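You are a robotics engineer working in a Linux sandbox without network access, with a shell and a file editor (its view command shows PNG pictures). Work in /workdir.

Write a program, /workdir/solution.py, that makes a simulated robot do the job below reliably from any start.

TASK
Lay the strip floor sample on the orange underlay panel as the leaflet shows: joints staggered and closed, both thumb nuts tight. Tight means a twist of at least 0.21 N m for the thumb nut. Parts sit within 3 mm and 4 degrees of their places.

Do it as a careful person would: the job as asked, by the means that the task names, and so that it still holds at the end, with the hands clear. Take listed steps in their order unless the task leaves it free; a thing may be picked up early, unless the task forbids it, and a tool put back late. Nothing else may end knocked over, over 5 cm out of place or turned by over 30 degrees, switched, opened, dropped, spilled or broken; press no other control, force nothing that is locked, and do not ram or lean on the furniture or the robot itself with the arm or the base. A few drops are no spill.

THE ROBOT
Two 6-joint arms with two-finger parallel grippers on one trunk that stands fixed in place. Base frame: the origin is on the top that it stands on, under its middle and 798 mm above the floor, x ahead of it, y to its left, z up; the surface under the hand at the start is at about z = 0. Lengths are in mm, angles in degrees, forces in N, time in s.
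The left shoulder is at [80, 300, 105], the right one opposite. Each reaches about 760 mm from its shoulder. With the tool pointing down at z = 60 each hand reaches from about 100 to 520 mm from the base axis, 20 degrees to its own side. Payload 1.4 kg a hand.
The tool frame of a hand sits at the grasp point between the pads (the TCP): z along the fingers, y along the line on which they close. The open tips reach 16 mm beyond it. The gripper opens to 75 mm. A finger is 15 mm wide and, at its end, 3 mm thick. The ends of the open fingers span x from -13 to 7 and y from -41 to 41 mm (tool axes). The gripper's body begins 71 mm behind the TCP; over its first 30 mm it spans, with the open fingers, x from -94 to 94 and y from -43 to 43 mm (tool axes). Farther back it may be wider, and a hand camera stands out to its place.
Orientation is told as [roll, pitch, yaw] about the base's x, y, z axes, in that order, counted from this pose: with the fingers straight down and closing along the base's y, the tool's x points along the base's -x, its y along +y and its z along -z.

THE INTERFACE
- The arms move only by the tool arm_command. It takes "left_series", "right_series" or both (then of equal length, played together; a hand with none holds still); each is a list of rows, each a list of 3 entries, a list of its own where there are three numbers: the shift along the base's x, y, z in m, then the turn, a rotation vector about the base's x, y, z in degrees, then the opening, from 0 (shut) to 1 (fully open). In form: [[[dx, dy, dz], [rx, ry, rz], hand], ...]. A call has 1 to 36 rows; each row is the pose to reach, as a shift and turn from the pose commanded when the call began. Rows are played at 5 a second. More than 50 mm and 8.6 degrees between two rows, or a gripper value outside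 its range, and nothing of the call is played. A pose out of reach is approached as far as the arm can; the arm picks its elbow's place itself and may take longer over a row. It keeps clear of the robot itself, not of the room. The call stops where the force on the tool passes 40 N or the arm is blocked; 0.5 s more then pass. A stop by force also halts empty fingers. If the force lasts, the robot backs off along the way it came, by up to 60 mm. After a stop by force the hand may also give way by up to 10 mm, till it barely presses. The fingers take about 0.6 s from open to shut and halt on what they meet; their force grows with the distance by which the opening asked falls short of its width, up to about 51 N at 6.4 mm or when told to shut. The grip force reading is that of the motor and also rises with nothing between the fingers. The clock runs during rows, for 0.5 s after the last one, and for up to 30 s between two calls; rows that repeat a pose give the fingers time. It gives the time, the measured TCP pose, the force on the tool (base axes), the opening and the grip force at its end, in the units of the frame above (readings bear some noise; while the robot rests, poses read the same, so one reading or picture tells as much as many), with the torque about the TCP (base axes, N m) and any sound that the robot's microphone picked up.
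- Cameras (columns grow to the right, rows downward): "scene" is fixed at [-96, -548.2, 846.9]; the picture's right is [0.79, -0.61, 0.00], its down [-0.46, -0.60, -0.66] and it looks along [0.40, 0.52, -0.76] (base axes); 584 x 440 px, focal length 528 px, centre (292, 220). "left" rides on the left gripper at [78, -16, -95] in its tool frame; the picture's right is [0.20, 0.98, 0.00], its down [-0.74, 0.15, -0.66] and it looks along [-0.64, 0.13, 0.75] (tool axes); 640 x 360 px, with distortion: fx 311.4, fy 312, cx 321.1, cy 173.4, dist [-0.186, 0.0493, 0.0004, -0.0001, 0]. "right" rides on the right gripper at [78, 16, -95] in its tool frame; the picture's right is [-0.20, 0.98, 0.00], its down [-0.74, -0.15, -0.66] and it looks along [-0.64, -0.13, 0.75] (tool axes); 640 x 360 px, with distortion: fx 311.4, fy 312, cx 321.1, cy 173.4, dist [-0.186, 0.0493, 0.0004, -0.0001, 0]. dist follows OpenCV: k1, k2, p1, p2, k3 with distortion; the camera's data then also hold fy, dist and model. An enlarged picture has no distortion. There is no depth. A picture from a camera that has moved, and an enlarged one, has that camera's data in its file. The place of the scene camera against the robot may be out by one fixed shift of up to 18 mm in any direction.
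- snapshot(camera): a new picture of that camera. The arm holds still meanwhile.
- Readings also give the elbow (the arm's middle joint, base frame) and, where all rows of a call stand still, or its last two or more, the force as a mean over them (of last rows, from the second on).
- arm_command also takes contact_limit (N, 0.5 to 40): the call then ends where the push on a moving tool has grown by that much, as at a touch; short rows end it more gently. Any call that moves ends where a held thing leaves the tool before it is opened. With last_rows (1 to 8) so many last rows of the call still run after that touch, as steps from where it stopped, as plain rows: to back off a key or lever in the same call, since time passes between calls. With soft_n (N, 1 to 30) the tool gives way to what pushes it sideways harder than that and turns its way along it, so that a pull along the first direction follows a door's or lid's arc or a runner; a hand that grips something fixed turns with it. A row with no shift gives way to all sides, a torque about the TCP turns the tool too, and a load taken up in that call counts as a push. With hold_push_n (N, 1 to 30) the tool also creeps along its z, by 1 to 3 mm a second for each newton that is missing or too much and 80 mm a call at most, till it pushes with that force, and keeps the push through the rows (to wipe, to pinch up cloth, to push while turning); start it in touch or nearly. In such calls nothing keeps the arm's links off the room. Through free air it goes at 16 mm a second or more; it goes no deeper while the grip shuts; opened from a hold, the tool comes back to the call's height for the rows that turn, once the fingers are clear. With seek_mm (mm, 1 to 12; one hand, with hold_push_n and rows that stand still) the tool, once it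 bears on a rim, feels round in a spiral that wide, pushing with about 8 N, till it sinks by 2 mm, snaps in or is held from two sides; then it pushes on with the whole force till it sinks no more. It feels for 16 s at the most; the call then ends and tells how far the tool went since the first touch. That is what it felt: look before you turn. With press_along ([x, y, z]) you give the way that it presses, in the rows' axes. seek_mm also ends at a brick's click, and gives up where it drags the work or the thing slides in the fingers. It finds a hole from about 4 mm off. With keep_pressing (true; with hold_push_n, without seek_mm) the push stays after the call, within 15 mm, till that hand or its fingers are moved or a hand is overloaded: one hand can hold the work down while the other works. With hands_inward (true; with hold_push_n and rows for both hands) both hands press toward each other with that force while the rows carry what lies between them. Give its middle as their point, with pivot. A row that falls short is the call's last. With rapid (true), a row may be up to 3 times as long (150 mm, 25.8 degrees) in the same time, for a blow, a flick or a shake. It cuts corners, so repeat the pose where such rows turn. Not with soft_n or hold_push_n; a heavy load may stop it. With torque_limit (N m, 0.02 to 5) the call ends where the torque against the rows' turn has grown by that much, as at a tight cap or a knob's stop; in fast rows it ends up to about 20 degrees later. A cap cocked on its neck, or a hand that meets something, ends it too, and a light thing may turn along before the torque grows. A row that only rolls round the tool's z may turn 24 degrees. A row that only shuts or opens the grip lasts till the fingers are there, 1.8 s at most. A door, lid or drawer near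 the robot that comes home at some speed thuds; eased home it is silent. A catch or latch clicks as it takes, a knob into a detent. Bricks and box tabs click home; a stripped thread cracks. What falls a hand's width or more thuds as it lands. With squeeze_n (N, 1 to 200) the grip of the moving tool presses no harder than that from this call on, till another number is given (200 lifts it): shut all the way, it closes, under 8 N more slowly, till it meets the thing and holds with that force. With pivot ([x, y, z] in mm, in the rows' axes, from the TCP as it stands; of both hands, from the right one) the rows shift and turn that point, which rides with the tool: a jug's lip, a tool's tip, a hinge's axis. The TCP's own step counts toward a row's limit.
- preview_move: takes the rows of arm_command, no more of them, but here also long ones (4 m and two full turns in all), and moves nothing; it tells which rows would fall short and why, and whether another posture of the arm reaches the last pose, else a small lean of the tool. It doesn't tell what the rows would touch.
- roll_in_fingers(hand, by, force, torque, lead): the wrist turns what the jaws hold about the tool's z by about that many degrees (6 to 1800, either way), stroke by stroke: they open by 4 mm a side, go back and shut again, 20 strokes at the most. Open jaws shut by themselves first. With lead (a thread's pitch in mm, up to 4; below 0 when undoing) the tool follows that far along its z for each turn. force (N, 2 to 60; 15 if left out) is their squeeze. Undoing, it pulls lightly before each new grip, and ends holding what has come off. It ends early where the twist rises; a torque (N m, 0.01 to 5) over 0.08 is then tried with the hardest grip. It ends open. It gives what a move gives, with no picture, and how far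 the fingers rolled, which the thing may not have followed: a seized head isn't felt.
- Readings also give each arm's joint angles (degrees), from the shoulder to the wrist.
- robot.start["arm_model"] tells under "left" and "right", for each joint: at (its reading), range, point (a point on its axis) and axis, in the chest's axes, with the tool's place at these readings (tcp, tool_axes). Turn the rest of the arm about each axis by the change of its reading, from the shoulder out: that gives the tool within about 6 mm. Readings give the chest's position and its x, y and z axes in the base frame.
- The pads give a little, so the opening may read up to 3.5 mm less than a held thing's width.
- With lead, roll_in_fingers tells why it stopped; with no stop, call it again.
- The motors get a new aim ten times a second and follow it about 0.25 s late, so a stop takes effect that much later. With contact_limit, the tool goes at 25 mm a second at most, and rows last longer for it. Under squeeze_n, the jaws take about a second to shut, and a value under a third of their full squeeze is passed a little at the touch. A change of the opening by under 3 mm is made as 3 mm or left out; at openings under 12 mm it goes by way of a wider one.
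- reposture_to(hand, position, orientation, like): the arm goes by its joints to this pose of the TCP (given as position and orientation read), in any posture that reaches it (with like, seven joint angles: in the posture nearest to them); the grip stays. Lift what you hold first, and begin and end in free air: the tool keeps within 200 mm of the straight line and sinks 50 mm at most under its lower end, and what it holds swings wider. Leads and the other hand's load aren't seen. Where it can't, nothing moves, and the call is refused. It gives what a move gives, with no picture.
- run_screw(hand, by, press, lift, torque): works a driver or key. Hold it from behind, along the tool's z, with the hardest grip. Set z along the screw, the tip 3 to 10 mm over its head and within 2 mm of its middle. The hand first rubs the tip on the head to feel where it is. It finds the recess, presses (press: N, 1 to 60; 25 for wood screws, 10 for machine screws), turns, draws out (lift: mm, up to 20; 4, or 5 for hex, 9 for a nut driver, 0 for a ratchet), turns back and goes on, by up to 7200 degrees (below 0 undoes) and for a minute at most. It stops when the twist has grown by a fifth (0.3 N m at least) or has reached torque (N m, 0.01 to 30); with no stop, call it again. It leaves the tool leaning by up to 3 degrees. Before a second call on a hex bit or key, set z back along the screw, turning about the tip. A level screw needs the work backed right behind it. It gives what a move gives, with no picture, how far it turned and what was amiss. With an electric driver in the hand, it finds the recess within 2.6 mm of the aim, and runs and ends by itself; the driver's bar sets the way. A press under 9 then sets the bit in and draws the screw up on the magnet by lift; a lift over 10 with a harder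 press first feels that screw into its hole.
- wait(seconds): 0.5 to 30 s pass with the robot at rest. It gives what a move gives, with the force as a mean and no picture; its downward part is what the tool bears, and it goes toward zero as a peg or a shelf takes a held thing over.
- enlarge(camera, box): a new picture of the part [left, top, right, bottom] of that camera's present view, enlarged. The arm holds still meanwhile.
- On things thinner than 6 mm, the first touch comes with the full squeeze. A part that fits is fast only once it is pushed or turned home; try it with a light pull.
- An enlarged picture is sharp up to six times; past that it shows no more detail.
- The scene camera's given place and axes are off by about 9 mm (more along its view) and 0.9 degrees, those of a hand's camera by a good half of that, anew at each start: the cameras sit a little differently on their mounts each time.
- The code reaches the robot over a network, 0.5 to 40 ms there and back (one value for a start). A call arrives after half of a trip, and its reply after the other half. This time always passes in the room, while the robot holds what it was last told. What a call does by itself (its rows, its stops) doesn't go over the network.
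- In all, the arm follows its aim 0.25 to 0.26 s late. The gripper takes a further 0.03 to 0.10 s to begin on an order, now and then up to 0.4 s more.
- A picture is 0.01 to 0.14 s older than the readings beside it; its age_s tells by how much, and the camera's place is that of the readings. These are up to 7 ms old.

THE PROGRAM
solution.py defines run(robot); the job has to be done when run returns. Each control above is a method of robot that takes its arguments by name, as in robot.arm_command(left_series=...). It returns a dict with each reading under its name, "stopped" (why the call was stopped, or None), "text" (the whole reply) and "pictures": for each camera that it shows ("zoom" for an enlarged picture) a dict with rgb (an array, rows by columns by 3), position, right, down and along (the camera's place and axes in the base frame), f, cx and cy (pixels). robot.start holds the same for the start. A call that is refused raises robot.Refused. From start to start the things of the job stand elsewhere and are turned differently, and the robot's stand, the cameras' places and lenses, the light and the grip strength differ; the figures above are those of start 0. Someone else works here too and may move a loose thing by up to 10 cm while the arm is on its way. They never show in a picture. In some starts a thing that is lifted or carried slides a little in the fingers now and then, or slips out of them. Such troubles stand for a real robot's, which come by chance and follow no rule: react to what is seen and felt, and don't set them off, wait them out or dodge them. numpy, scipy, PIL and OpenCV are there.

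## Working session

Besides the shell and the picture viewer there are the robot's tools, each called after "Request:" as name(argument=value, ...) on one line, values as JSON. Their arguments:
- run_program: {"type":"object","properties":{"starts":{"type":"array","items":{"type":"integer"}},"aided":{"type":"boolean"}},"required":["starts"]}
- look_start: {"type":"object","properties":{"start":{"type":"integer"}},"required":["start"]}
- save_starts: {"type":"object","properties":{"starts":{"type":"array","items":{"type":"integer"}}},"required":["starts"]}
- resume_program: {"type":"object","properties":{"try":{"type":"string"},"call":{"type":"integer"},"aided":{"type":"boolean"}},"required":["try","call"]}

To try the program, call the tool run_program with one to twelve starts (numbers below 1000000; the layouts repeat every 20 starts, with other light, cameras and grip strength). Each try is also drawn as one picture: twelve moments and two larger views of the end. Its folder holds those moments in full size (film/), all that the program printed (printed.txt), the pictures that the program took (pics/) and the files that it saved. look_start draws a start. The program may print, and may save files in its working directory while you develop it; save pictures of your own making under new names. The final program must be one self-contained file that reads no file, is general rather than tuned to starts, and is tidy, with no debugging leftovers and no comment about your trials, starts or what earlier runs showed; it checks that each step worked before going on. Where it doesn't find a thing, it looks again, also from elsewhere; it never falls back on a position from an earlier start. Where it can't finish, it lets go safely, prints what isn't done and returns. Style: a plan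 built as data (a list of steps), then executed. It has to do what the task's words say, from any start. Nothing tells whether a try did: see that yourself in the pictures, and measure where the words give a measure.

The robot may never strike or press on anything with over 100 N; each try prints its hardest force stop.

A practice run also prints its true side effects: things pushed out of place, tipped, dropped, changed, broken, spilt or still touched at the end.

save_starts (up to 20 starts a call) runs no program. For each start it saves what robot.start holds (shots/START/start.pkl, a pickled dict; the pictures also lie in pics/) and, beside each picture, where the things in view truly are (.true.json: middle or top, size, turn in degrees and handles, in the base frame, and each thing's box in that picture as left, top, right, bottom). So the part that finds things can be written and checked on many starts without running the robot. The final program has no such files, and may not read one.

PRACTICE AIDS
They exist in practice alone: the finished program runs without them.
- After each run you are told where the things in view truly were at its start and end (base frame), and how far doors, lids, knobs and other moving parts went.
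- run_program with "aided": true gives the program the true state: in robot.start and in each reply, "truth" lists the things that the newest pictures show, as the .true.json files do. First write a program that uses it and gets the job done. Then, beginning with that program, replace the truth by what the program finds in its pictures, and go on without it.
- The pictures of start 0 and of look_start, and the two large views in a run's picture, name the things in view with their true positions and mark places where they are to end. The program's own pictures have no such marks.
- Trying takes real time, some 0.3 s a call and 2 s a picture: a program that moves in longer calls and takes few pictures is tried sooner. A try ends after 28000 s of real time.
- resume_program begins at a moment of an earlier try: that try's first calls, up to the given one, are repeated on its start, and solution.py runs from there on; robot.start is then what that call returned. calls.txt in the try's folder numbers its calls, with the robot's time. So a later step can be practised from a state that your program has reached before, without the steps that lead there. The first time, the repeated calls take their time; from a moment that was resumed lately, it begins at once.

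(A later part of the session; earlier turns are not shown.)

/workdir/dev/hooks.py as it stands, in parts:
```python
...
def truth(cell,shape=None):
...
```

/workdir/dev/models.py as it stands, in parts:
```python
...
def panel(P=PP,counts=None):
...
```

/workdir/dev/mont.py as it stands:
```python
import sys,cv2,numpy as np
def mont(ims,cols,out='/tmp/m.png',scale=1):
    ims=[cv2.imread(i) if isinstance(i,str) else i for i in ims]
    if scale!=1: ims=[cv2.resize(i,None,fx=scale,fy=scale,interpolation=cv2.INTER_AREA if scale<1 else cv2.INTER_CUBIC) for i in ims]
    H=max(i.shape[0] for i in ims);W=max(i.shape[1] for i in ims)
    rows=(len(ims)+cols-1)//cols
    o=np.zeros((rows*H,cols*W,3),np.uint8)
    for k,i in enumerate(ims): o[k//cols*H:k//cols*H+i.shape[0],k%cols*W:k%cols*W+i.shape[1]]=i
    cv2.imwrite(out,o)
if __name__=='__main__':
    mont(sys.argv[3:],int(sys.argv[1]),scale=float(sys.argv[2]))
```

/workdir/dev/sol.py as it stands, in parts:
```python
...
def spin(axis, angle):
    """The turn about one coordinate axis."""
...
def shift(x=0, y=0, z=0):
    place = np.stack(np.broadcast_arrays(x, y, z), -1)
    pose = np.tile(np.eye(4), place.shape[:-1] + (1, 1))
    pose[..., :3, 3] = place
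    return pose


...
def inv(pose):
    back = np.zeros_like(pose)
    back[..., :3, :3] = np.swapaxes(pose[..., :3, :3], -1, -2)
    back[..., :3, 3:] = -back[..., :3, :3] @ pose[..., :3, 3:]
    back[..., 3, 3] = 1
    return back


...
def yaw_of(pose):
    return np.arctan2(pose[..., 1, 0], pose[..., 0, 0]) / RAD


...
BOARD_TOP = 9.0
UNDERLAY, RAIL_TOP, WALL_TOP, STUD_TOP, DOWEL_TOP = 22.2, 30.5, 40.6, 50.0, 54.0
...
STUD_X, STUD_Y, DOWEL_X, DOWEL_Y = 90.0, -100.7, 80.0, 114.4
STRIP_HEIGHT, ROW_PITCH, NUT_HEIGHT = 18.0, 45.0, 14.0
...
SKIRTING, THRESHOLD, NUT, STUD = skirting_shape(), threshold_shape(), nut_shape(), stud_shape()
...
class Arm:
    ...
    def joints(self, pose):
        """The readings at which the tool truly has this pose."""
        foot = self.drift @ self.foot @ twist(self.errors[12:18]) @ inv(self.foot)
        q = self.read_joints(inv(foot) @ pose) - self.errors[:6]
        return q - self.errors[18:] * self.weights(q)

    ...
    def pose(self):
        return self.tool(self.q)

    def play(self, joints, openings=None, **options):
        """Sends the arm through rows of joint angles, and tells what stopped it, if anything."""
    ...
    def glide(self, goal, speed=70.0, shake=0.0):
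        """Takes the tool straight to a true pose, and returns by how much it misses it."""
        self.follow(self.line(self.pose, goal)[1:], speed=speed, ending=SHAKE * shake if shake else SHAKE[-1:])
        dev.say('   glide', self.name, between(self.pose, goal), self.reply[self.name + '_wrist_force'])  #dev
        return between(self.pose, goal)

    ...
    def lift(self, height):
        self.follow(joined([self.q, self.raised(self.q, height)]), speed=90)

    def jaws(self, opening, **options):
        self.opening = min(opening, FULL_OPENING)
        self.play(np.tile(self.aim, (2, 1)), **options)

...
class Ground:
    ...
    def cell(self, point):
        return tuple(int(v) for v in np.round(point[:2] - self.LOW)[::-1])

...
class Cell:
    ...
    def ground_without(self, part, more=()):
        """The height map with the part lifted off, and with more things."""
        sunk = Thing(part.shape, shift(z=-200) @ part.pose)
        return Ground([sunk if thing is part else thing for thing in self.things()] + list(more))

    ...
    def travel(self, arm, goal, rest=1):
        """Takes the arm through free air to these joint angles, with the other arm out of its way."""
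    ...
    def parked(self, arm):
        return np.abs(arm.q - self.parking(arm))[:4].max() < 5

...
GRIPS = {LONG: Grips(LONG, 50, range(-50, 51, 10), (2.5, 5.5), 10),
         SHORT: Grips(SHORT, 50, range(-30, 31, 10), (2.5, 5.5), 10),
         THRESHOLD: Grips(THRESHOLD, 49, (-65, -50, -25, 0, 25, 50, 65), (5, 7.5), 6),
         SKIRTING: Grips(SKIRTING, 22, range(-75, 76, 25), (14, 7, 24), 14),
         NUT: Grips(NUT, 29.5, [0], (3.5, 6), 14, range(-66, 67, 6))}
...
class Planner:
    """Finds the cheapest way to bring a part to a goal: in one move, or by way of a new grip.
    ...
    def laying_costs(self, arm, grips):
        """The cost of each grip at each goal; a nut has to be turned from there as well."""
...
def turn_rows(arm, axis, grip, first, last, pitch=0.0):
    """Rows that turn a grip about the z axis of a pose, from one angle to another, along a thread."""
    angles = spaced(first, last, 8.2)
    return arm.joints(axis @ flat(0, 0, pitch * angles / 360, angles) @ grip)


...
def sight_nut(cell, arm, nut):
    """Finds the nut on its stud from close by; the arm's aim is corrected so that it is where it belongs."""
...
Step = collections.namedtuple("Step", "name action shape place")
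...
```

```bash
cd /workdir && cat src/s3*.py; cat build.py; cat dev/ed.py; cat dev/lg
```

```text
# ---------------------------------------------------------------- pictures and edge fitting

FEATURES = np.array([[1 / 3, 0.8, -0.8], [1 / 3, 0.0, 1.6], [1 / 3, -0.8, -0.8]], np.float32)


class View:
    """A picture with its camera's pose and the part of it that the fingers cover."""

    def __init__(self, picture, pose):
        self.rgb = np.ascontiguousarray(picture["rgb"], np.uint8)
        self.focal = np.array([picture["f"], picture.get("fy") or picture["f"]], float)
        self.middle = np.array([picture["cx"], picture["cy"]], float) - 0.5
        self.bend = np.array(picture.get("dist", np.zeros(5)), float)
        self.size = np.array(self.rgb.shape[1::-1])
        self.pose = pose
        self.covered = np.zeros(self.rgb.shape[:2], np.uint8)

    @property
    def eye(self):
        return self.pose[:3, 3]

    def lens(self, local):
        """The pixels of points that are given in the camera's frame."""
        flat_ = np.clip(local[..., :2] / np.maximum(local[..., 2:], 1), -1.7, 1.7)
        r2 = (flat_ ** 2).sum(-1, keepdims=True)
        k1, k2, p1, p2, k3 = self.bend
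        skew = 2 * flat_[..., :1] * flat_[..., 1:] * (p1, p2) + (r2 + 2 * flat_ ** 2) * (p2, p1)
        return (flat_ * (1 + r2 * (k1 + r2 * (k2 + r2 * k3))) + skew) * self.focal + self.middle

    def pixels(self, points):
        return self.lens(apply(inv(self.pose), points))

    def cover(self, hulls, margin):
        """Marks what convex bodies, given in the camera's frame, hide."""
        self.covered[:] = 0
        for hull in (hull for hull in hulls if hull[:, Z].max() > 20):
            outline = cv2.convexHull(np.round(self.lens(hull)).astype(np.int32))
            cv2.fillConvexPoly(self.covered, outline, 1)
            cv2.polylines(self.covered, [outline], True, 1, max(1, int(2 * margin * self.focal[0] / 110)))

    def shows(self, pixels, border=3):
        inside = ((pixels > border) & (pixels < self.size - 1 - border)).all(-1)
        at = np.clip(pixels, 0, self.size - 1).astype(int)
        return inside & (self.covered[at[..., 1], at[..., 0]] == 0)

    def colours(self, pixels):
        """The colours at a two-dimensional array of pixels."""
        return cv2.remap(self.rgb, pixels.astype(np.float32), None, cv2.INTER_LINEAR,
                         borderMode=cv2.BORDER_REPLICATE).astype(np.float32)


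def hidden(eye, points, faces):
    """Which points lie behind one of the parallelograms (corner, side, side)."""
    corner, u, v = faces[:, 0], faces[:, 1], faces[:, 2]
    normal = np.cross(u, v)
    area = (normal ** 2).sum(1, keepdims=True)
    rays, offset = points - eye, eye - corner
    share = -(offset * normal).sum(1) / (rays @ normal.T + 1e-9)
    hit = (share > 0) & (share < 1 - 0.6 / norm(rays)[:, None])
    for axis in (np.cross(v, normal) / area, np.cross(normal, u) / area):
        along = (offset * axis).sum(1) + share * (rays @ axis.T)
        hit &= (along > 0) & (along < 1)
    return hit.any(1)


def visible_edges(thing, view, others):
    """The numbers of the thing's edge points that the view shows, and which are on its outline."""
    shape = thing.shape
    facing = (unit(apply(inv(thing.pose), view.eye) - shape.points) * shape.normals).sum(-1)
    outline = (facing[0] > 0) != (facing[1] > 0)
    points = apply(thing.pose, shape.points)
    shown = np.where(shape.outline_only, outline, facing.max(0) > 0.02) & view.shows(view.pixels(points))
    index = np.flatnonzero(shown)
    if len(index):
        ray = thing.centre - view.eye
        faces = [thing.faces]
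        for other in others:
            to_other = other.centre - view.eye
            nearest_on_ray = ray * np.clip(to_other @ ray / (ray @ ray), 0, 1)
            if norm(to_other - nearest_on_ray) < other.shape.radius + shape.radius:
                faces.append(other.faces)
        index = index[~hidden(view.eye, points[index], np.concatenate(faces))]
    return index, outline[index]


class Probe:
    """Short lines across a thing's visible edges, and the edges that the pictures have on them.

    Offsets along a line count in its own unit, a little over a pixel. The rows of slope tell how
    far each edge moves along its line for a twist of the thing in its own frame.
    """

    def __init__(self, thing, views, others):
        self.lines = []
        columns = [(np.zeros((0, 6)), np.zeros(0), np.zeros(0, int), np.zeros(0, int))]
        for number, view in enumerate(views):
            index, outline = visible_edges(thing, view, others)
            local, to_camera = thing.shape.points[index], inv(view.pose) @ thing.pose
            pixels = view.lens(apply(to_camera, local))
            moves = np.stack([view.lens(apply(to_camera, local + axis * 0.01)) - pixels
                              for axis in np.eye(3)], -1) * 100
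            along = (moves @ thing.shape.steps[index][..., None])[..., 0]
            size = np.hypot(1, 0.25 * view.focal[0] / apply(to_camera, local)[:, Z])[:, None]
            across = unit(along)[:, ::-1] * (1, -1)
            pull = (across[:, None] @ moves)[:, 0] / size
            keep = norm(along) > 0.8
            if keep.any():
                self.lines.append((view, pixels[keep], along[keep], (across * size)[keep]))
                columns.append((np.c_[pull, np.cross(local, pull) * RAD][keep], np.where(outline, 1, 0.7)[keep],
                                index[keep], np.full(keep.sum(), number)))
        self.slope, self.weight, self.index, self.view = (np.concatenate(part) for part in zip(*columns))

    def read(self, reach):
        """Finds the peaks of contrast within that reach: their offsets and their strengths, 0 to 1."""
        offsets = np.arange(-reach - 1.5, reach + 1.6, 0.5)[:, None]
        colours = np.concatenate([
            sum(view.colours((pixels + along * share)[:, None] + across[:, None] * offsets)
                for share in (-0.36, -0.12, 0.12, 0.36))
            for view, pixels, along, across in self.lines]) / 4
        self.dazzled = colours[:, np.abs(offsets[:, 0]) <= 2].min((1, 2)) > 228
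        profiles = colours @ FEATURES
        brightness = (profiles[:, 4:, 0] + profiles[:, :-4, 0]) / 2 + 25
        contrast = norm(profiles[:, 4:] - profiles[:, :-4])
        before, here, after = contrast[:, :-2], contrast[:, 1:-1], contrast[:, 2:]
        nudge = np.clip((before - after) / np.minimum(2 * (before + after - 2 * here), -1e-6), -0.5, 0.5)
        level = (here / brightness[:, 1:-1]) ** 2
        self.reach = reach
        self.offset = offsets[3:-3, 0] + nudge / 2
        self.strength = np.where((here >= before) & (here > after), level / (level + 0.06 ** 2), 0)
        return self

    def match(self, width, moved=0):
        """For each line the best peak near the model's edge: its offset and its worth."""
        worth = self.strength * np.exp(-((self.offset - np.reshape(moved, (-1, 1))) / width) ** 2 / 2)
        best = np.arange(len(worth)), worth.argmax(1)
        return self.offset[best], worth[best]

    def search(self, spread, effort):
        """The twist, likely under that covariance, that lays the most edges on peaks."""
        random = np.random.default_rng(0)
        root = np.linalg.cholesky(spread)
        slope = (self.slope @ root).astype(np.float32)
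        count, length = self.strength.shape
        stiffness = slope.T @ slope / count
        best = None
        for width, trials in ((3, 1500), (2, 600), (1.2, 400), (0.8, 300)):
            trials = int(trials * effort)
            reward = np.zeros((count, length), np.float32)
            for lag in range(-int(width * 4), int(width * 4) + 1):
                reward = np.maximum(reward, np.roll(self.strength, lag, 1) * np.exp(-(lag / 2 / width) ** 2 / 2))
            reward = (reward - reward.mean(1, keepdims=True)) * self.weight[:, None]
            reward[:, [0, -1]] = 0
            for share in (1, 0.7, 0.4):
                if best is None:
                    tried = np.r_[np.zeros((1, 6)), random.standard_normal((2 * trials, 6)) * 0.9]
                else:
                    jump = np.linalg.cholesky(np.linalg.inv(stiffness / (width * share) ** 2 + 4 * np.eye(6)))
                    parents = best[(random.random(trials) ** 2 * len(best)).astype(int)]
                    tried = np.r_[best, parents + random.standard_normal((trials, 6)) @ jump.T]
                at = np.clip((tried.astype(np.float32) @ slope.T + self.reach) * 2 + 0.5, 0, length - 1)
                total = reward.ravel()[at.astype(np.int32) + np.arange(count, dtype=np.int32) * length].sum(1)
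                best = tried[np.argsort((tried ** 2).sum(1) - total)[:int(12 * width)]]
        return root @ best[0]


def fit(thing, views, spread, others=(), effort=1.0):
    """Moves the thing onto the edges in the views, and scores the match from 0 to 1.

    spread holds the standard deviations, or the covariance, of its pose in its own frame. The
    thing also gets the scores of its two ends, and what the pictures alone tell of its pose, as
    an information matrix.
    """
    spread = np.array(spread, float)
    spread = np.diag(spread ** 2) if spread.ndim == 1 else spread
    others = [other for other in others if other is not thing]
    start, prior, wide = thing.pose, np.linalg.inv(spread), spread
    thing.score, thing.ends, thing.seen, thing.information = 0.0, [0.0], 0, np.zeros((6, 6))
    for stage in ("wide", "narrow", "fine", "final"):
        probe = Probe(thing, views, others)
        if len(probe.slope) < 12:
            return thing
        reach = 3 * np.percentile(np.sqrt((probe.slope @ wide * probe.slope).sum(1)), 80)
        if stage == "wide" or (stage == "narrow" and reach > 4):
            reach = int(np.clip(reach, 5, 45 if stage == "wide" else 9))
            step, wide = probe.read(reach).search(wide, effort), wide * 0.1
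        else:
            probe.read(4)
            so_far, step = untwist(inv(start) @ thing.pose), np.zeros(6)
            for width in (1.4, 1.0, 0.8) if stage != "final" else (0.8, 0.7):
                offset, worth = probe.match(width, probe.slope @ step)
                weight = worth / 0.7 ** 2
                thing.information = probe.slope.T @ (probe.slope * weight[:, None])
                step = np.linalg.solve(thing.information + prior, probe.slope.T @ (weight * offset) - prior @ so_far)
        thing.pose = thing.pose @ twist(step)
    worth = probe.match(0.9, probe.slope @ step)[1]
    weight = np.where(probe.dazzled, 0.1, probe.weight)
    thing.score, thing.seen = np.average(worth, weights=weight), len(worth)
    along = thing.shape.points[probe.index, X] / thing.shape.high[X]
    thing.ends = [(worth[end] @ weight[end] + 1) / (weight[end].sum() + 3) for end in (along < -0.98, along > 0.98)]
    return thing


def level_spread(pose, across, up, tilt, yaw):
    """The covariance, in a thing's own frame, for deviations that are given in the table's axes."""
    axes = np.kron(np.eye(2), pose[:3, :3])
    return axes.T @ np.diag(np.array([across, across, up, tilt, tilt, yaw], float) ** 2) @ axes


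def best_views(thing, views, count):
    """The views that show the thing best."""
    def worth(view):
        ray = view.eye - thing.centre
        shown = view.shows(view.pixels(apply(thing.pose, thing.shape.points[::5]))).mean()
        return shown * view.focal[0] * np.sqrt(max(ray[Z], 0) / norm(ray)) / norm(ray)

    ranked = sorted(((worth(view), number) for number, view in enumerate(views)), reverse=True)
    return [views[number] for value, number in ranked[:count] if value > 0.08]


class Overhead:
    """A part of the table as a raster, on which views are drawn as if seen from straight above."""

    def __init__(self, low, high, cell):
        self.low, self.cell = np.array(low[:2], float), cell
        self.xs, self.ys = np.meshgrid(np.arange(low[0], high[0], cell), np.arange(low[1], high[1], cell))

    def points(self, z):
        return np.stack([self.xs, self.ys, np.full(self.xs.shape, z)], -1)

    def picture(self, view, z):
        """The view's colours on the plane at that height, and where it shows that plane."""
        pixels = view.pixels(self.points(z))
        return view.colours(pixels), view.shows(pixels)

    def layers(self, views, z):
        """For each view the window of the raster that it sees steeply, its colours and their weights."""
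        for view in views:
            height = view.eye[Z] - z
            low = np.maximum((view.eye[:2] - 1.2 * height - self.low) / self.cell, 0).astype(int)
            high = np.maximum((view.eye[:2] + 1.2 * height - self.low) / self.cell, 0).astype(int)
            window = np.s_[low[1]:high[1], low[0]:high[0]]
            points = self.points(z)[window]
            if min(points.shape) >= 3:
                pixels, distance = view.pixels(points), norm(points - view.eye)
                shown = cv2.erode(view.shows(pixels).astype(np.uint8), np.ones((3, 3)))
                yield window, view.colours(pixels), shown * (height / distance) ** 3 * np.minimum(400 / distance, 1.3) ** 2

    def blend(self, views, z, feature):
        """The mean of a feature of red, green and blue on the plane at that height; nan where nothing shows it."""
        total, weights = np.zeros(self.xs.shape), np.zeros(self.xs.shape)
        for window, colours, weight in self.layers(views, z):
            total[window] += weight * feature(*np.moveaxis(colours + 5, -1, 0))
            weights[window] += weight
        return total / np.where(weights > 0.02, weights, np.nan)

    def edges(self, views, heights):
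        """The edges on which the views agree at one of the heights, as strength times exp(2i angle)."""
        best = np.zeros(self.xs.shape, complex)
        for z in heights:
            total, weights = np.zeros(self.xs.shape, complex), np.full(self.xs.shape, 0.25)
            for window, colours, weight in self.layers(views, z):
                features = colours @ FEATURES
                slopes = cv2.Sobel(features, -1, 1, 0) + 1j * cv2.Sobel(features, -1, 0, 1)
                tensor = (slopes ** 2).sum(-1) / (4 * features[..., 0] + 100) ** 2
                total[window] += weight * tensor / (np.abs(tensor) + 0.15 ** 2)
                weights[window] += weight
            best = np.where(np.abs(total / weights) > np.abs(best), total / weights, best)
        return best

    def under(self, thing, margin):
        """The cells under a level thing."""
        local = np.abs(apply(inv(thing.pose), self.points(0)) - thing.shape.centre)[..., :2]
        return (local < (thing.shape.high - thing.shape.centre)[:2] + margin).all(-1)

    def stamp(self, size, yaw, margin=4):
        """For the cells round the middle of a rectangle, how far they lie beyond its ends and its sides."""
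        reach = int((np.hypot(*size) / 2 + margin) / self.cell)
        steps = np.arange(-reach, reach + 1) * self.cell
        local = apply(spin(Z, -yaw), np.stack([*np.meshgrid(steps, steps), np.zeros((len(steps),) * 2)], -1))
        return np.abs(local[..., X]) - size[0] / 2, np.abs(local[..., Y]) - size[1] / 2

    def mean(self, values, weights):
        return cv2.filter2D(values.astype(np.float32), -1, (weights / weights.sum()).astype(np.float32),
                            borderType=cv2.BORDER_CONSTANT)

    def filled(self, merit, size, yaw):
        """The mean merit within a rectangle round each cell."""
        return self.mean(merit, np.clip(0.5 - np.maximum(*self.stamp(size, yaw)) / self.cell, 0, 1))

    def stands_out(self, values, size, yaw, gap):
        """How far the values within a rectangle round each cell exceed those beyond a gap round it."""
        beyond, known = np.maximum(*self.stamp(size, yaw, gap + 10)), ~np.isnan(values)
        inner, outer = (self.mean(np.nan_to_num(values), zone) / np.maximum(self.mean(known, zone), 1e-3)
                        for zone in (beyond < 0, (beyond > gap) & (beyond < gap + 10)))
        return (inner - outer) * (self.mean(known, beyond < gap + 10) > 0.7)

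    def outlined(self, edges, size, yaw):
        """How well the edges draw a rectangle round each cell."""
        ends, sides = self.stamp(size, yaw)
        across = (edges * np.exp(-2j * yaw * RAD)).real
        return (0.4 * self.mean(across, np.exp(-(ends / 1.8) ** 2) * (sides < 0))
                - 0.6 * self.mean(across, np.exp(-(sides / 2.2) ** 2) * (ends < 0)))

    def peaks(self, rating, yaws, count=1, allowed=True, apart=(22, 22)):
        """The best places and yaws by a rating that gives a map for each yaw: rows of merit, x, y, yaw."""
        best, turned = np.full(self.xs.shape, -9.0), np.zeros(self.xs.shape)
        for yaw in yaws:
            merit = np.where(allowed, rating(yaw), -9)
            turned, best = np.where(merit > best, yaw, turned), np.maximum(best, merit)
        found = []
        for _ in range(count):
            at = np.unravel_index(best.argmax(), best.shape)
            found.append((best[at], self.xs[at], self.ys[at], turned[at]))
            local = apply(inv(flat(self.xs[at], self.ys[at], 0, turned[at])), self.points(0))
            best[norm(local[..., :2] / apart) < 1] = -9
        return found
import sys,glob
final='final' in sys.argv
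out=[]
for f in sorted(glob.glob('/workdir/src/s*.py')):
    L=open(f).read().rstrip('\n').split('\n')
    if final: L=[l for l in L if not l.rstrip().endswith('#dev')]
    out.append('\n'.join(L))
txt='\n\n\n'.join(out)+'\n'
if not final:
    txt=txt.replace('import itertools\n','import itertools, sys\nsys.path.insert(0,"/workdir/dev")\nimport hooks as dev\n',1)+'\ndev.attach(globals())\n'
    for a in sys.argv[1:]:
        if a.endswith('.py'): txt+='\n'+open(a).read()
open('/workdir/dev/sol.py','w').write(txt)
if 'lib' not in sys.argv: open('/workdir/solution.py','w').write(txt)
def sub(f,a,b,n=1):
    f='/workdir/src/'+f;s=open(f).read(); assert s.count(a)>=1,(f,a); open(f,'w').write(s.replace(a,b) if n==0 else s.replace(a,b,n))
def span(f,a,b,new):
    f='/workdir/src/'+f;s=open(f).read(); i=s.index(a); j=s.index(b,i) if b else len(s); open(f,'w').write(s[:i]+new+s[j:])
G,SH,V,A,C,F,GR,SK,J='s1_geom.py s2_shapes.py s3_vision.py s4_arm.py s5_cell.py s6_find.py s7_grips.py s8_skills.py s9_job.py'.split()
#!/bin/bash
# lg run [pattern to drop]
d=$(ls -d /workdir/runs/*_start$1 | tail -1); grep -v -E "^(learn|spot|misses|leaflet|board|stock| +-?[0-9]|${2:-zzz})" $d/log.txt | sed -E 's/ +/ /g; s/\[ /[/g' | cut -c1-170
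```

```bash
cd /workdir && dev/lg 125 ' *(glide|settle)' | sed -n '40,138p' | grep -v -E '^(left_|right_|chest|clock)' | cut -c1-220; ls runs/019_start125 | head -60; cat runs/019_start125/printed.txt | tail -5
```

```text
[15] held thumb nut s0.91 e[0.33 0.33] n34 [0.3 0.47 0.36 0.49 0.01 0.01] t 1182.2
on stud at [0.9 0.4 -1.04 0.43 -0.02 -0.22]
TRUE thumb nut [-88.7 -96.2 57. ] 21.0 2 panel [374.0, -88.0] -92.0
 STOP right 1189.3 stopped in row 27 (right hand): the torque grew by the amount asked; the commanded pose is now the measured one
first turn stopped in row 27 (right hand): the torque grew by the amount asked; the commanded pose is now the measured one F [-3.0, -2.9, -2.5] T [0.27, -0.21, -0.07] w 2
right joints allow a turn about the tool's z of: [10.0, -230.0]
stopped in row 27 (right hand): the torque grew by the amount asked; the commanded pose is now the measured one
turned at [-0.04 -1.97 -2.68 0.46 0.72 150.1 ]
TRUE thumb nut [-90.6 -100.2 55. ] 157.0 0 panel [374.0, -88.0] -92.0
relaxed None F [-1.8, -1.0, 0.2] T [0.08, -0.06, 0.0] w 27.0 miss [-0.42 0.51 0.01 -0.01 -0.14 0.12] z 76.6 None
pulled None F [-1.3, -0.4, -2.8] T [0.28, -0.22, 0.03] w 27.0 miss [-0.3 0.01 -2.82 -0.14 0. 0.08] z 76.8 None
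strokes right 225.0 [-0.26 -0.97 21. -0. -0. -105. ]
[16] nut thumb nut s0.86 e[0.33 0.33] n55 [-0.52 -1.92 -0.49 0.05 -0.01 -0. ] 48.0 t 1206.7
TRUE thumb nut [-90.6 -100.2 55. ] 157.0 0 panel [374.0, -88.0] -92.0
stroke 0 None F [0.2, -0.1, 1.4] T [-0.03, 0.0, 0.03] w 28.3 miss [0.8 -0. -0.81 -0.01 0.1 0.16] z 76.4 None
turned 224.84336024913603
opened None F [-0.6, -0.6, 0.7] T [0.03, 0.01, 0.01] w 39.5 miss [-0.1 0.19 -0.93 -0.15 0.14 0.36] z 76.3 None
stroke 1 None F [-1.2, -1.7, 0.3] T [0.01, 0.05, 0.03] w 28.3 miss [0.21 -0.01 -1.91 -0.11 -0.17 0.55] z 74.5 None
turned 224.45452846914588
opened None F [-0.2, -0.1, 0.0] T [0.03, -0.06, 0.02] w 39.3 miss [0.03 -0.81 -1.63 -0.32 0.05 0.15] z 74.8 None
stroke 2 None F [-1.2, 0.4, -0.3] T [0.02, -0.08, 0.05] w 28.1 miss [0.13 -0.31 -1.77 -0.34 0.05 0.65] z 73.9 None
turned 224.35241971972073
opened None F [0.0, -1.8, -0.5] T [-0.01, 0.0, 0.0] w 39.0 miss [0.33 -0.4 -1.75 -0.41 0. 0.24] z 73.9 None
[17] nut thumb nut s0.83 e[0.33 0.33] n49 [0.64 1.22 0. 0. 0.07 0. ] 45.7 t 1259.9
TRUE thumb nut [-90.6 -100.2 53. ] 198.0 0 panel [374.0, -88.0] -92.0
stroke 3 None F [1.6, 0.9, 0.5] T [-0.02, -0.1, 0.04] w 27.8 miss [-0.38 0.53 -1.69 0.05 0.15 0.56] z 73.2 None
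turned 224.43999024009167
opened None F [0.0, 0.1, 0.1] T [0.0, -0.02, 0.02] w 39.8 miss [-0.87 0.05 -1.1 -0.37 0.14 0.25] z 73.8 None
stroke 4 None F [0.8, 1.0, 0.5] T [-0.09, -0.18, 0.07] w 26.8 miss [-0.05 -0.18 -1.93 -0.13 0.28 0.46] z 72.2 None
turned 224.5387317696717
opened None F [0.5, 0.9, 0.4] T [-0.02, 0.0, 0.03] w 39.8 miss [-0.56 -0.28 -2.2 -0.02 0.1 0.26] z 71.9 None
stroke 5 None F [0.0, -0.6, 0.1] T [0.18, -0.19, 0.08] w 27.0 miss [-1.5 1.32 -1.46 0.1 0.28 0.57] z 71.9 None
turned 224.43382744468045
opened None F [-0.5, -0.7, 0.4] T [0.07, 0.05, 0.03] w 40.0 miss [-1.58 0.5 -1.37 0.01 0.46 0.37] z 72.0 None
[18] nut thumb nut s0.84 e[0.33 0.33] n51 [-0.06 -0.38 0.38 0.01 0.04 0. ] 43.7 t 1312.7
TRUE thumb nut [-90.6 -100.2 50. ] 234.0 0 panel [374.0, -88.0] -92.0
stroke 6 None F [1.2, 2.5, 1.0] T [-0.14, 0.0, 0.01] w 26.8 miss [-0.4 0.44 -1.25 0.1 0.28 0.47] z 71.7 None
turned 224.5338243146888
opened None F [1.8, 1.4, -0.5] T [0.0, -0.01, -0.02] w 39.8 miss [-0.79 0.05 -1.65 -0.11 0.28 0.26] z 71.3 None
stroke 7 None F [1.2, 1.4, -0.2] T [-0.1, -0.14, 0.06] w 27.0 miss [-0.71 0.72 -1.08 0.36 0.42 0.48] z 71.1 None
turned 224.52324179951177
opened None F [0.1, -0.3, -0.8] T [0.02, 0.01, 0.0] w 40.0 miss [-1.2 0.32 -1.2 0.11 0.5 0.27] z 71.0 None
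stroke 8 None F [-1.0, -1.1, 0.4] T [-0.02, -0.05, 0.2] w 26.8 miss [-0.59 0.53 0.44 0.28 -0.16 1.65] z 71.8 None
turned 223.34680776089112
opened None F [0.2, -0.9, -0.8] T [-0.01, -0.01, 0.01] w 39.8 miss [-0.78 -0.45 0.53 -0.12 0.05 0.55] z 71.9 None
[19] nut thumb nut s0.86 e[0.33 0.33] n50 [-0.95 -1.09 0.49 0.08 0.05 -0. ] 41.9 t 1365.2
TRUE thumb nut [-90.6 -100.2 48. ] -80.0 0 panel [374.0, -88.0] -92.0
 STOP right 1370.2 stopped in row 4 (right hand): the torque grew by the amount asked; the commanded pose is now the measured one
stroke 9 stopped in row 4 (right hand): the torque grew by the amount asked; the commanded pose is now the measured one F [0.0, 1.1, 1.0] T [0.17, -0.16, -0.08] w 26.8 mi
turned 6.635405716989695
right joints allow a turn about the tool's z of: [220.0, -20.0]
stopped in row 4 (right hand): the torque grew by the amount asked; the commanded pose is now the measured one
opened None F [0.8, 1.1, 0.0] T [-0.01, -0.02, -0.03] w 39.8 miss [0.19 0.4 -0.1 0.02 0.09 0.5 ] z 71.7 None
[20] nut thumb nut s0.79 e[0.33 0.33] n55 [0.35 0.43 -0.97 -0.03 0.07 0. ] 40.9 t 1371.3
TRUE thumb nut [-90.6 -100.2 48. ] 272.0 0 panel [374.0, -88.0] -92.0
CHECKPOINT call 726 right thumb nut t 1372.3
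STEP right thumb nut
move thumb nut left 10.6 False [6.53 -1.75 19.41 67.54 -8.89 151.71]
[21] inspect thumb nut s0.79 e[0.33 0.33] n113 [-0.59 -0.42 0.21 0.71 3.26 8.33] t 1383.4
move thumb nut left 9.0 False [5.86 -3.38 19.41 61.72 -16.54 138.63]
[22] last thumb nut s0.85 e[0.33 0.33] n57 [0.19 0.32 -0.28 -0.04 -0.1 -0.02] t 1389.0
calls.txt
ck_0601.pkl
ck_0643.pkl
ck_0726.pkl
film
film.png
log.txt
mot.pkl
n001_inspect.jpg
n002_last.jpg
n003_held.jpg
n004_inspect.jpg
n005_last.jpg
n006_panel.jpg
n007_held.jpg
n008_held.jpg
n009_panel.jpg
n010_laid.jpg
n011_inspect.jpg
n012_last.jpg
n013_stud.jpg
n014_held.jpg
n015_held.jpg
n016_nut.jpg
n017_nut.jpg
n018_nut.jpg
n019_nut.jpg
n020_nut.jpg
n021_inspect.jpg
n022_last.jpg
n023_stud.jpg
n024_held.jpg
n025_held.jpg
n026_nut.jpg
n027_nut.jpg
n028_nut.jpg
n029_nut.jpg
n030_nut.jpg
pics
printed.txt
solution.py
cpu 9.0
```

```bash
cd /workdir && cat > dev/x_nut.py <<'EOF'
def probe_nut(cell, shape, place):
    nut = [p for p in cell.laid if p.shape is NUT][0]
    cell.laid.remove(nut); cell.parts.append(nut)
    place = shift(-STUD_X, STUD_Y, UNDERLAY + STRIP_HEIGHT)
    planner, grips = Planner(cell, NUT, cell.panel.pose @ shift(z=2) @ place, cell.ground_without(nut)), GRIPS[NUT]
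    arm = min(cell.arms, key=lambda arm: (planner.laying[arm] + grips.cost).min() + cell.parked(arm))
    grip = grips.poses[(planner.laying[arm] + grips.cost).argmin()]
    costs = planner.laying_costs(arm, grip[None])[:, 0]
    grip = inv(cell.panel.pose @ shift(z=2) @ place) @ planner.goals[costs.argmin()] @ shift(z=1.5) @ grip
    grip = spin(Z, -120) @ grip
    nut.pose = cell.panel.pose @ shift(*place[:2, 3], nut.pose[Z, 3] - BOARD_TOP)
    arm.opening = grips.width + 10
    cell.travel(arm, arm.joints(shift(z=10) @ nut.pose @ grip), rest=2)
    sight_nut(cell, arm, nut)
    arm.glide(nut.pose @ grip, 50, 0.7)
    arm.jaws(0)
    a = 0
    def go(b):
        arm.play(np.r_[turn_rows(arm, nut.pose, grip, a, b), turn_rows(arm, nut.pose, grip, b, b)])
        r = arm.reply
        t = r[arm.name + '_torque']
        dev.say('cmd', b, 'is', round(yaw_of(inv(nut.pose) @ arm.pose @ inv(grip)), 2), 'T', t, 'F', r[arm.name + '_wrist_force'], 'w', arm.width, r['stopped'], [l for l in r['text'].split('\n') if 'sound' in l or 'crack' in l])
        return t[2]
    for b in np.arange(-1, -30, -1.):
        t = go(b); a = b
        if t > 0.42: break
    dev.truth(cell, NUT)
    for b in np.r_[a + np.arange(1, 24, 1.), a + np.arange(24, 90, 6.)]:
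        t = go(b); a = b
    dev.truth(cell, NUT)
    t = 0
    while t < 1.0 and a > -100:
        b = a - (4 if t < 0.1 else 2)
        t = go(b); a = b
        if int(a) % 20 < 2: dev.truth(cell, NUT)
    dev.truth(cell, NUT)
    arm.jaws(grips.width + 10)
    arm.lift(25)
dev.G['plan'] = lambda plan: [Step('probe', probe_nut, NUT, plan[-1].place)]
EOF
python3 build.py dev/x_nut.py
```

```text
(no output)
```

Request:
resume_program(try="019_start125", call=726, aided=true)

```text
start 125: the program ran to its end; ended at 1520 s after 129 calls; force stops 0; side effects: none; picture: runs/020_start125/film.png
truly, at the start (base frame, mm): underlay panel middle [330.0, -132.0, 36.0], turned -89.0 degrees; long floor strip middle [161.0, 72.0, 18.0], turned 156.0 degrees; short floor strip middle [179.0, -340.0, 18.0], turned 118.0 degrees; short floor strip middle [299.0, -343.0, 18.0], turned -88.0 degrees; long floor strip middle [292.0, 104.0, 18.0], turned -90.0 degrees; long floor strip middle [374.0, 105.0, 18.0], turned -89.0 degrees; short floor strip middle [381.0, -342.0, 18.0], turned -88.0 degrees; short floor strip middle [462.0, -341.0, 18.0], turned -89.0 degrees; long floor strip middle [521.0, 214.0, 17.0], turned -4.0 degrees; skirting board middle [310.0, 217.0, 34.0], turned 1.0 degrees; threshold bar middle [342.0, -526.0, 17.0], turned -71.0 degrees; thumb nut middle [524.0, 152.0, 12.0], turned 2.0 degrees; thumb nut middle [496.0, -500.0, 16.0], turned 95.0 degrees; blue work board middle [331.0, -132.0, 5.0], turned -89.0 degrees; strip floor leaflet middle [674.0, -157.0, 133.0], turned -84.0 degrees
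truly, at the end (base frame, mm): underlay panel middle [364.0, -85.0, 36.0], turned -89.0 degrees; short floor strip middle [355.0, -156.0, 41.0], turned -89.0 degrees; long floor strip middle [443.0, -36.0, 41.0], turned -89.0 degrees; long floor strip middle [353.0, -36.0, 41.0], turned -89.0 degrees; short floor strip middle [398.0, -12.0, 41.0], turned -89.0 degrees; long floor strip middle [309.0, -132.0, 41.0], turned -89.0 degrees; skirting board middle [474.0, -84.0, 75.0], turned -89.0 degrees; threshold bar middle [263.0, -85.0, 41.0], turned -89.0 degrees; thumb nut middle [526.0, 152.0, 11.0], turned 2.0 degrees; spirit level middle [630.0, -715.0, 26.0], turned 0.0 degrees
cpu 1.5
```

```bash
cd /workdir && dev/lg 125 ' *(glide|settle)' | cut -c1-150 | head -130
```

```text
RESUME 726 1372.3 1372.3
CHECKPOINT call 726 probe t 1372.3
STEP probe
[1] nut thumb nut s0.84 e[0.33 0.33] n56 [1.08 0.02 0.47 0.07 0.04 0. ] 41.4 t 1377.3
TRUE thumb nut [-90.6 -100.2 48. ] 272.0 0 panel [374.0, -88.0] -92.0
cmd -1.0 is 0.9 T [0.13, 0.02, 0.12] F [-1.6, -1.0, 0.3] w 28.9 None []
cmd -2.0 is 0.6 T [0.18, 0.13, 0.21] F [0.2, -1.4, 0.5] w 28.9 None []
cmd -3.0 is 0.4 T [0.21, 0.13, 0.29] F [-0.3, -1.8, -0.6] w 28.9 None []
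cmd -4.0 is -0.1 T [0.25, 0.16, 0.33] F [0.8, -1.2, 0.7] w 28.9 None []
cmd -5.0 is -1.1 T [-0.08, -0.11, 0.37] F [0.8, 1.3, 0.3] w 28.9 None []
cmd -6.0 is -2.1 T [0.07, 0.14, 0.32] F [1.5, 0.4, 0.2] w 28.9 None []
cmd -7.0 is -3.5 T [0.14, 0.16, 0.29] F [1.3, 1.0, -0.1] w 28.9 None []
cmd -8.0 is -4.6 T [0.04, 0.1, 0.29] F [1.6, 1.1, -0.5] w 28.6 None []
cmd -9.0 is -5.8 T [0.16, 0.03, 0.25] F [-1.0, -1.3, 0.1] w 28.6 None []
cmd -10.0 is -6.4 T [0.17, 0.09, 0.31] F [0.6, -1.0, -0.3] w 28.6 None []
cmd -11.0 is -7.99 T [-0.03, -0.06, 0.23] F [-0.6, -0.3, -0.1] w 28.6 None []
cmd -12.0 is -9.29 T [0.0, 0.02, 0.17] F [0.0, 1.5, 0.4] w 28.6 None []
cmd -13.0 is -10.69 T [0.02, -0.05, 0.14] F [2.5, 2.3, -0.4] w 28.3 None []
cmd -14.0 is -11.79 T [-0.08, -0.07, 0.13] F [0.9, 0.1, 0.7] w 28.3 None []
cmd -15.0 is -12.59 T [-0.04, -0.02, 0.09] F [0.9, 1.2, 0.2] w 28.1 None []
cmd -16.0 is -13.99 T [-0.09, -0.07, 0.04] F [0.3, 0.6, -1.2] w 28.1 None []
cmd -17.0 is -15.39 T [0.13, 0.09, 0.04] F [1.4, 0.5, 0.0] w 27.8 None []
cmd -18.0 is -16.69 T [0.09, 0.12, -0.03] F [3.1, 1.5, 1.0] w 27.6 None []
cmd -19.0 is -18.59 T [0.0, 0.09, -0.14] F [2.5, 3.4, 2.2] w 27.3 None []
cmd -20.0 is -19.39 T [0.01, -0.01, -0.08] F [-0.2, 1.1, 0.6] w 27.0 None []
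cmd -21.0 is -19.79 T [0.1, 0.12, -0.09] F [1.2, 0.8, 0.6] w 27.0 None []
cmd -22.0 is -20.29 T [-0.02, -0.08, 0.05] F [-0.1, 0.1, -0.4] w 26.8 None []
cmd -23.0 is -20.89 T [0.11, 0.08, 0.09] F [1.1, 1.0, -0.3] w 26.8 None []
cmd -24.0 is -21.49 T [-0.06, -0.04, 0.17] F [0.1, 1.2, -0.3] w 26.8 None []
cmd -25.0 is -22.29 T [0.07, 0.02, 0.18] F [1.0, 0.4, -0.9] w 26.8 None []
cmd -26.0 is -22.79 T [0.19, 0.04, 0.26] F [0.9, 0.9, 0.5] w 26.8 None []
cmd -27.0 is -23.39 T [0.02, 0.01, 0.29] F [1.6, 0.8, 1.2] w 26.8 None []
cmd -28.0 is -23.79 T [0.26, -0.03, 0.37] F [0.5, -1.3, 1.0] w 26.8 None []
cmd -29.0 is -24.49 T [0.3, 0.01, 0.38] F [0.3, -0.9, 0.9] w 26.8 None []
TRUE thumb nut [-90.6 -100.2 48. ] 269.0 0 panel [374.0, -88.0] -92.0
cmd -28.0 is -24.59 T [-0.03, -0.09, 0.25] F [0.4, 0.9, -0.2] w 26.8 None []
cmd -27.0 is -24.59 T [0.13, -0.01, 0.19] F [-0.6, -0.9, -0.1] w 26.8 None []
cmd -26.0 is -24.29 T [0.41, -0.07, 0.12] F [-2.4, -4.0, -0.1] w 26.8 None []
cmd -25.0 is -24.39 T [0.02, -0.01, 0.03] F [0.3, 0.5, -0.4] w 26.8 None []
cmd -24.0 is -24.29 T [-0.03, -0.12, -0.23] F [-2.5, -2.3, -0.1] w 26.8 None []
cmd -23.0 is -23.69 T [-0.3, -0.05, -0.15] F [-0.7, -0.3, -0.3] w 26.8 None []
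cmd -22.0 is -23.29 T [-0.13, -0.04, -0.21] F [-1.2, 0.8, 0.8] w 26.8 None []
cmd -21.0 is -22.79 T [-0.34, -0.08, -0.27] F [-1.5, 0.9, 0.4] w 26.5 None []
cmd -20.0 is -22.09 T [-0.14, -0.09, -0.33] F [-1.6, 0.6, 0.2] w 26.5 None []
cmd -19.0 is -21.39 T [-0.24, -0.09, -0.34] F [-0.6, 0.0, -0.2] w 26.5 None []
cmd -18.0 is -20.39 T [-0.31, -0.08, -0.34] F [0.2, 1.6, 0.0] w 26.8 None []
cmd -17.0 is -19.19 T [-0.19, -0.01, -0.34] F [-0.7, 0.9, 0.8] w 26.8 None []
cmd -16.0 is -17.99 T [-0.21, -0.06, -0.35] F [0.1, 1.2, 0.5] w 26.8 None []
cmd -15.0 is -17.09 T [-0.18, -0.11, -0.3] F [-1.2, 0.9, 1.1] w 26.8 None []
cmd -14.0 is -15.79 T [-0.27, -0.01, -0.31] F [-1.0, 1.2, -0.4] w 26.8 None []
cmd -13.0 is -14.49 T [-0.12, -0.04, -0.28] F [1.6, 2.3, 0.0] w 26.8 None []
cmd -12.0 is -13.69 T [-0.22, 0.02, -0.25] F [0.4, 2.1, 0.0] w 26.8 None []
cmd -11.0 is -12.2 T [-0.22, -0.05, -0.19] F [0.8, 2.0, 0.5] w 26.8 None []
cmd -10.0 is -11.0 T [-0.14, -0.02, -0.18] F [0.6, 1.7, -0.6] w 26.8 None []
cmd -9.0 is -9.8 T [0.02, -0.13, -0.13] F [-3.7, -3.6, 0.6] w 26.8 None []
cmd -8.0 is -8.9 T [-0.16, 0.07, -0.16] F [0.6, 1.9, 0.0] w 26.8 None []
cmd -7.0 is -7.7 T [-0.19, -0.05, -0.13] F [0.7, 0.9, 0.0] w 26.8 None []
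cmd -6.0 is -6.5 T [-0.1, 0.06, -0.12] F [-0.9, 0.2, 0.1] w 26.8 None []
cmd -5.0 is -5.2 T [-0.01, -0.09, -0.07] F [-0.9, 0.0, -0.3] w 26.8 None []
cmd 1.0 is 1.0 T [0.05, -0.05, -0.09] F [-0.5, -1.1, -0.1] w 26.8 None []
cmd 7.0 is 7.21 T [-0.09, 0.02, -0.08] F [0.1, 0.0, 0.1] w 26.8 None []
cmd 13.0 is 13.51 T [0.13, -0.12, -0.06] F [-0.8, -2.5, 1.2] w 26.8 None []
cmd 19.0 is 19.51 T [0.01, -0.16, -0.04] F [-1.4, -0.8, -1.0] w 26.8 None []
cmd 25.0 is 25.42 T [0.05, 0.05, -0.04] F [-0.8, -1.5, 0.6] w 26.8 None []
cmd 31.0 is 31.32 T [0.01, -0.12, 0.01] F [-0.9, 0.3, -0.2] w 26.8 None []
cmd 37.0 is 37.53 T [-0.09, 0.01, -0.06] F [2.2, 4.5, -0.3] w 26.8 None []
cmd 43.0 is 43.23 T [-0.12, 0.18, -0.05] F [1.8, 2.9, 0.2] w 26.8 None []
cmd 49.0 is 49.44 T [-0.04, -0.11, -0.06] F [-3.2, -2.5, -0.4] w 26.8 None []
cmd 55.0 is 55.45 T [0.09, -0.28, 0.0] F [-1.4, -1.2, 0.2] w 26.8 None []
TRUE thumb nut [-90.6 -100.2 48. ] -12.0 0 panel [374.0, -88.0] -92.0
cmd 51.0 is 52.34 T [0.15, 0.02, 0.01] F [0.8, 1.6, 0.3] w 26.5 None []
cmd 47.0 is 48.44 T [-0.07, 0.27, 0.05] F [2.1, 2.4, 0.6] w 26.5 None []
cmd 43.0 is 44.83 T [0.18, -0.06, 0.06] F [-0.4, -0.3, 0.1] w 26.5 None []
cmd 39.0 is 40.73 T [0.06, -0.01, 0.04] F [-1.1, -0.9, 0.6] w 26.5 None []
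cmd 35.0 is 36.32 T [0.16, -0.15, 0.05] F [-0.6, -1.4, 0.1] w 26.5 None []
cmd 31.0 is 32.52 T [-0.18, 0.16, 0.01] F [3.2, 4.9, 0.6] w 26.5 None []
cmd 27.0 is 28.32 T [-0.17, 0.18, 0.04] F [2.1, 3.4, 0.9] w 26.5 None []
cmd 23.0 is 24.62 T [-0.11, 0.03, 0.04] F [-0.3, 0.2, 0.1] w 26.5 None []
cmd 19.0 is 20.71 T [-0.09, 0.11, 0.06] F [-0.5, 0.6, 0.2] w 26.5 None []
cmd 15.0 is 16.41 T [-0.11, -0.03, 0.03] F [1.0, 2.0, 0.6] w 26.5 None []
cmd 11.0 is 12.51 T [0.07, -0.16, 0.04] F [-0.9, 2.3, 0.1] w 26.5 None []
cmd 7.0 is 8.51 T [-0.19, 0.17, 0.04] F [0.7, 2.3, 0.1] w 26.5 None []
cmd 3.0 is 4.61 T [0.01, 0.03, 0.09] F [-0.7, -0.6, 0.5] w 26.5 None []
cmd -1.0 is 0.71 T [0.05, -0.16, 0.07] F [0.0, 0.3, -0.5] w 26.5 None []
cmd -5.0 is -2.89 T [0.15, -0.09, 0.04] F [0.1, 0.4, 0.8] w 26.8 None []
cmd -9.0 is -6.89 T [0.08, -0.05, 0.1] F [0.5, 0.5, 0.2] w 26.8 None []
cmd -11.0 is -8.39 T [0.1, -0.04, 0.14] F [-0.1, -0.3, 0.5] w 26.8 None []
cmd -13.0 is -10.39 T [0.14, -0.02, 0.13] F [1.1, -0.1, -0.3] w 26.8 None []
cmd -15.0 is -12.19 T [0.03, 0.03, 0.19] F [1.2, 0.3, 0.0] w 26.8 None []
cmd -17.0 is -13.89 T [0.19, -0.03, 0.23] F [1.6, -0.2, 0.4] w 26.8 None []
cmd -19.0 is -15.69 T [-0.02, 0.03, 0.26] F [0.6, 1.0, 0.2] w 26.8 None []
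TRUE thumb nut [-90.6 -100.2 48. ] -82.0 0 panel [374.0, -88.0] -92.0
cmd -21.0 is -17.49 T [0.09, 0.16, 0.33] F [3.1, 1.6, 1.4] w 26.8 None []
cmd -23.0 is -19.19 T [0.28, -0.07, 0.36] F [0.3, -0.9, -0.4] w 26.8 None []
cmd -25.0 is -21.09 T [0.31, -0.05, 0.38] F [0.4, -0.4, 1.3] w 26.8 None []
cmd -27.0 is -22.69 T [0.35, 0.05, 0.44] F [1.7, -0.3, 0.2] w 26.8 None []
cmd -29.0 is -24.29 T [0.28, -0.05, 0.46] F [0.5, -2.0, 0.7] w 26.8 None []
cmd -31.0 is -25.99 T [0.18, -0.13, 0.49] F [1.4, 0.0, 0.5] w 26.8 None []
cmd -33.0 is -28.09 T [0.29, -0.05, 0.53] F [1.4, 1.4, 0.1] w 26.8 None []
cmd -35.0 is -29.69 T [0.28, -0.14, 0.53] F [0.3, 0.7, 0.1] w 26.8 None []
cmd -37.0 is -31.19 T [0.22, -0.15, 0.64] F [-0.6, -1.3, -0.6] w 26.8 None []
cmd -39.0 is -32.89 T [0.13, 0.01, 0.67] F [0.3, -0.5, -0.1] w 26.8 None []
TRUE thumb nut [-90.6 -100.2 48. ] 263.0 0 panel [374.0, -88.0] -92.0
cmd -41.0 is -34.79 T [0.26, -0.1, 0.65] F [0.3, -0.3, -0.3] w 26.8 None []
cmd -43.0 is -36.39 T [0.1, -0.07, 0.75] F [0.6, 0.2, 0.5] w 27.0 None []
cmd -45.0 is -38.39 T [0.24, -0.15, 0.82] F [0.4, 0.7, 0.6] w 27.0 None []
cmd -47.0 is -40.18 T [0.27, -0.07, 0.73] F [1.4, 0.9, -0.3] w 27.3 None []
cmd -49.0 is -42.99 T [0.32, -0.15, 0.68] F [1.3, 0.5, -0.4] w 27.6 None []
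cmd -51.0 is -45.19 T [0.25, -0.1, 0.64] F [2.0, -0.9, 0.1] w 27.6 None []
cmd -53.0 is -47.29 T [0.16, -0.07, 0.66] F [2.1, -0.3, 0.1] w 27.8 None []
cmd -55.0 is -50.09 T [-0.16, 0.06, 0.63] F [3.3, 0.8, 0.5] w 27.8 None []
cmd -57.0 is -52.39 T [-0.17, 0.06, 0.55] F [3.5, 0.9, 0.8] w 28.1 None []
cmd -59.0 is -54.59 T [0.3, -0.14, 0.47] F [2.2, -0.6, -0.3] w 28.1 None []
TRUE thumb nut [-90.6 -100.2 48. ] 257.0 0 panel [374.0, -88.0] -92.0
 STOP right 1502.0 stopped in row 3 (right hand): the held thing left the tool; the commanded pose is now the measured one
cmd -61.0 is -60.08 T [0.01, -0.05, 0.01] F [-0.3, -0.4, 0.0] w 0.0 stopped in row 3 (right hand): the held thing left the tool; the commanded pose is
cmd -65.0 is -65.59 T [-0.01, -0.05, 0.02] F [2.7, -1.4, 1.2] w 0.0 None []
cmd -69.0 is -69.59 T [-0.04, -0.02, 0.0] F [3.0, -0.5, 0.3] w 0.0 None []
cmd -73.0 is -73.79 T [-0.01, 0.04, 0.01] F [2.9, -0.5, -0.4] w 0.0 None []
cmd -77.0 is -77.79 T [0.0, -0.02, -0.01] F [3.0, -2.5, -0.5] w 0.0 None []
cmd -81.0 is -81.9 T [-0.03, -0.02, 0.03] F [2.1, -1.5, -1.1] w 0.0 None []
cmd -85.0 is -86.1 T [0.05, 0.0, 0.0] F [4.2, -0.2, 0.7] w 0.0 None []
cmd -89.0 is -90.1 T [-0.02, -0.02, 0.0] F [2.8, -0.9, 0.8] w 0.0 None []
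cmd -93.0 is -93.91 T [-0.09, -0.03, 0.01] F [3.0, -0.7, -1.0] w 0.0 None []
cmd -97.0 is -97.9 T [-0.05, -0.03, 0.04] F [3.1, -0.4, 0.2] w 0.0 None []
cmd -101.0 is -102.21 T [-0.04, 0.0, 0.03] F [2.8, -1.1, 0.3] w 0.0 None []
TRUE thumb nut [-91.3 -99.6 48. ] 264.0 0 panel [371.0, -86.0] -91.0
TRUE long floor strip [46.6 35.2 32. ] 0.0 0 panel [364.0, -85.0] -89.0
TRUE short floor strip [70.8 -10.2 32. ] 0.0 0 panel [364.0, -85.0] -89.0
TRUE short floor strip [72.4 79.7 32. ] 0.0 0 panel [364.0, -85.0] -89.0
```

```bash
cd /workdir && grep -v -E "^(learn|spot|misses|leaflet|board|stock| +-?[0-9])" runs/019_start125/log.txt | sed -E 's/ +/ /g; s/\[ /[/g' | cut -c1-170 | sed -n '/STEP left thumb/,/first turn/p'; python3 dev/mont.py 2 0.8 runs/019_start125/n013_stud.jpg runs/019_start125/n015_held.jpg runs/019_start125/n023_stud.jpg runs/019_start125/n025_held.jpg
```

```text
STEP left thumb nut
move thumb nut right 3.8 False [0.55 0.95 20.61 -12.56 -7.25 -119.49]
[11] inspect thumb nut s0.85 e[0.33 0.33] n102 [1.16 0.85 1.47 -1.44 -1.62 -1.17] t 1151.2
move thumb nut right 3.8 False [0.55 0.95 20.61 -12.56 -7.25 -119.49]
[12] last thumb nut s0.85 e[0.33 0.33] n52 [0.21 -0.58 0.45 0.41 0.02 -0. ] t 1155.2
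 glide right [-0.08 0.85 -1.82 -0.39 0.03 0.25] [-3.1, 1.4, -0.6]
 glide right [-1.03 0.26 -0.56 -0.09 -0.04 0.13] [4.6, -3.1, 1.5]
width 28.3 57.4
 glide right [0.7 -0.89 4.01 -0.23 -0.65 0.07] [0.0, -0.9, -1.5]
sighting 0.79 [-25. 25. 14.]
[13] stud stud s0.67 e[0.4 0.47] n31 [0.68 1.82 -0.04 -0. -0. 0. ] t 1169.2
[14] held thumb nut s0.88 e[0.33 0.33] n34 [-0.5 0.48 0.07 0.79 -0.68 0. ] t 1169.2
TRUE thumb nut [-114.8 -122.1 72. ] 21.0 3 panel [374.0, -88.0] -92.0
 glide right [0.01 1.17 2.74 0.42 -0.17 0.13] [1.1, 0.9, -0.7]
 settle right [-0.5 -1.27 -0.74 -0.17 0.13 -0.3 ]
 settle right [-0. 1.88 1.11 0.23 -0.11 0.27]
TRUE thumb nut [-88.7 -96.2 60. ] 21.0 2 panel [374.0, -88.0] -92.0
 glide right [-0.09 0.58 -2.11 0.05 -0.05 0.22] [0.1, 0.2, 1.5]
pressed None F [0.1, 0.2, 1.5] T [0.03, -0.03, 0.01] w 28.3 miss [0.09 -0.58 2.1 -0.05 0.05 -0.22] z 78.2 None
[15] held thumb nut s0.91 e[0.33 0.33] n34 [0.3 0.47 0.36 0.49 0.01 0.01] t 1182.2
on stud at [0.9 0.4 -1.04 0.43 -0.02 -0.22]
TRUE thumb nut [-88.7 -96.2 57. ] 21.0 2 panel [374.0, -88.0] -92.0
 STOP right 1189.3 stopped in row 27 (right hand): the torque grew by the amount asked; the commanded pose is now the measured one
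first turn stopped in row 27 (right hand): the torque grew by the amount asked; the commanded pose is now the measured one F [-3.0, -2.9, -2.5] T [0.27, -0.21, -0.07] w 2
```

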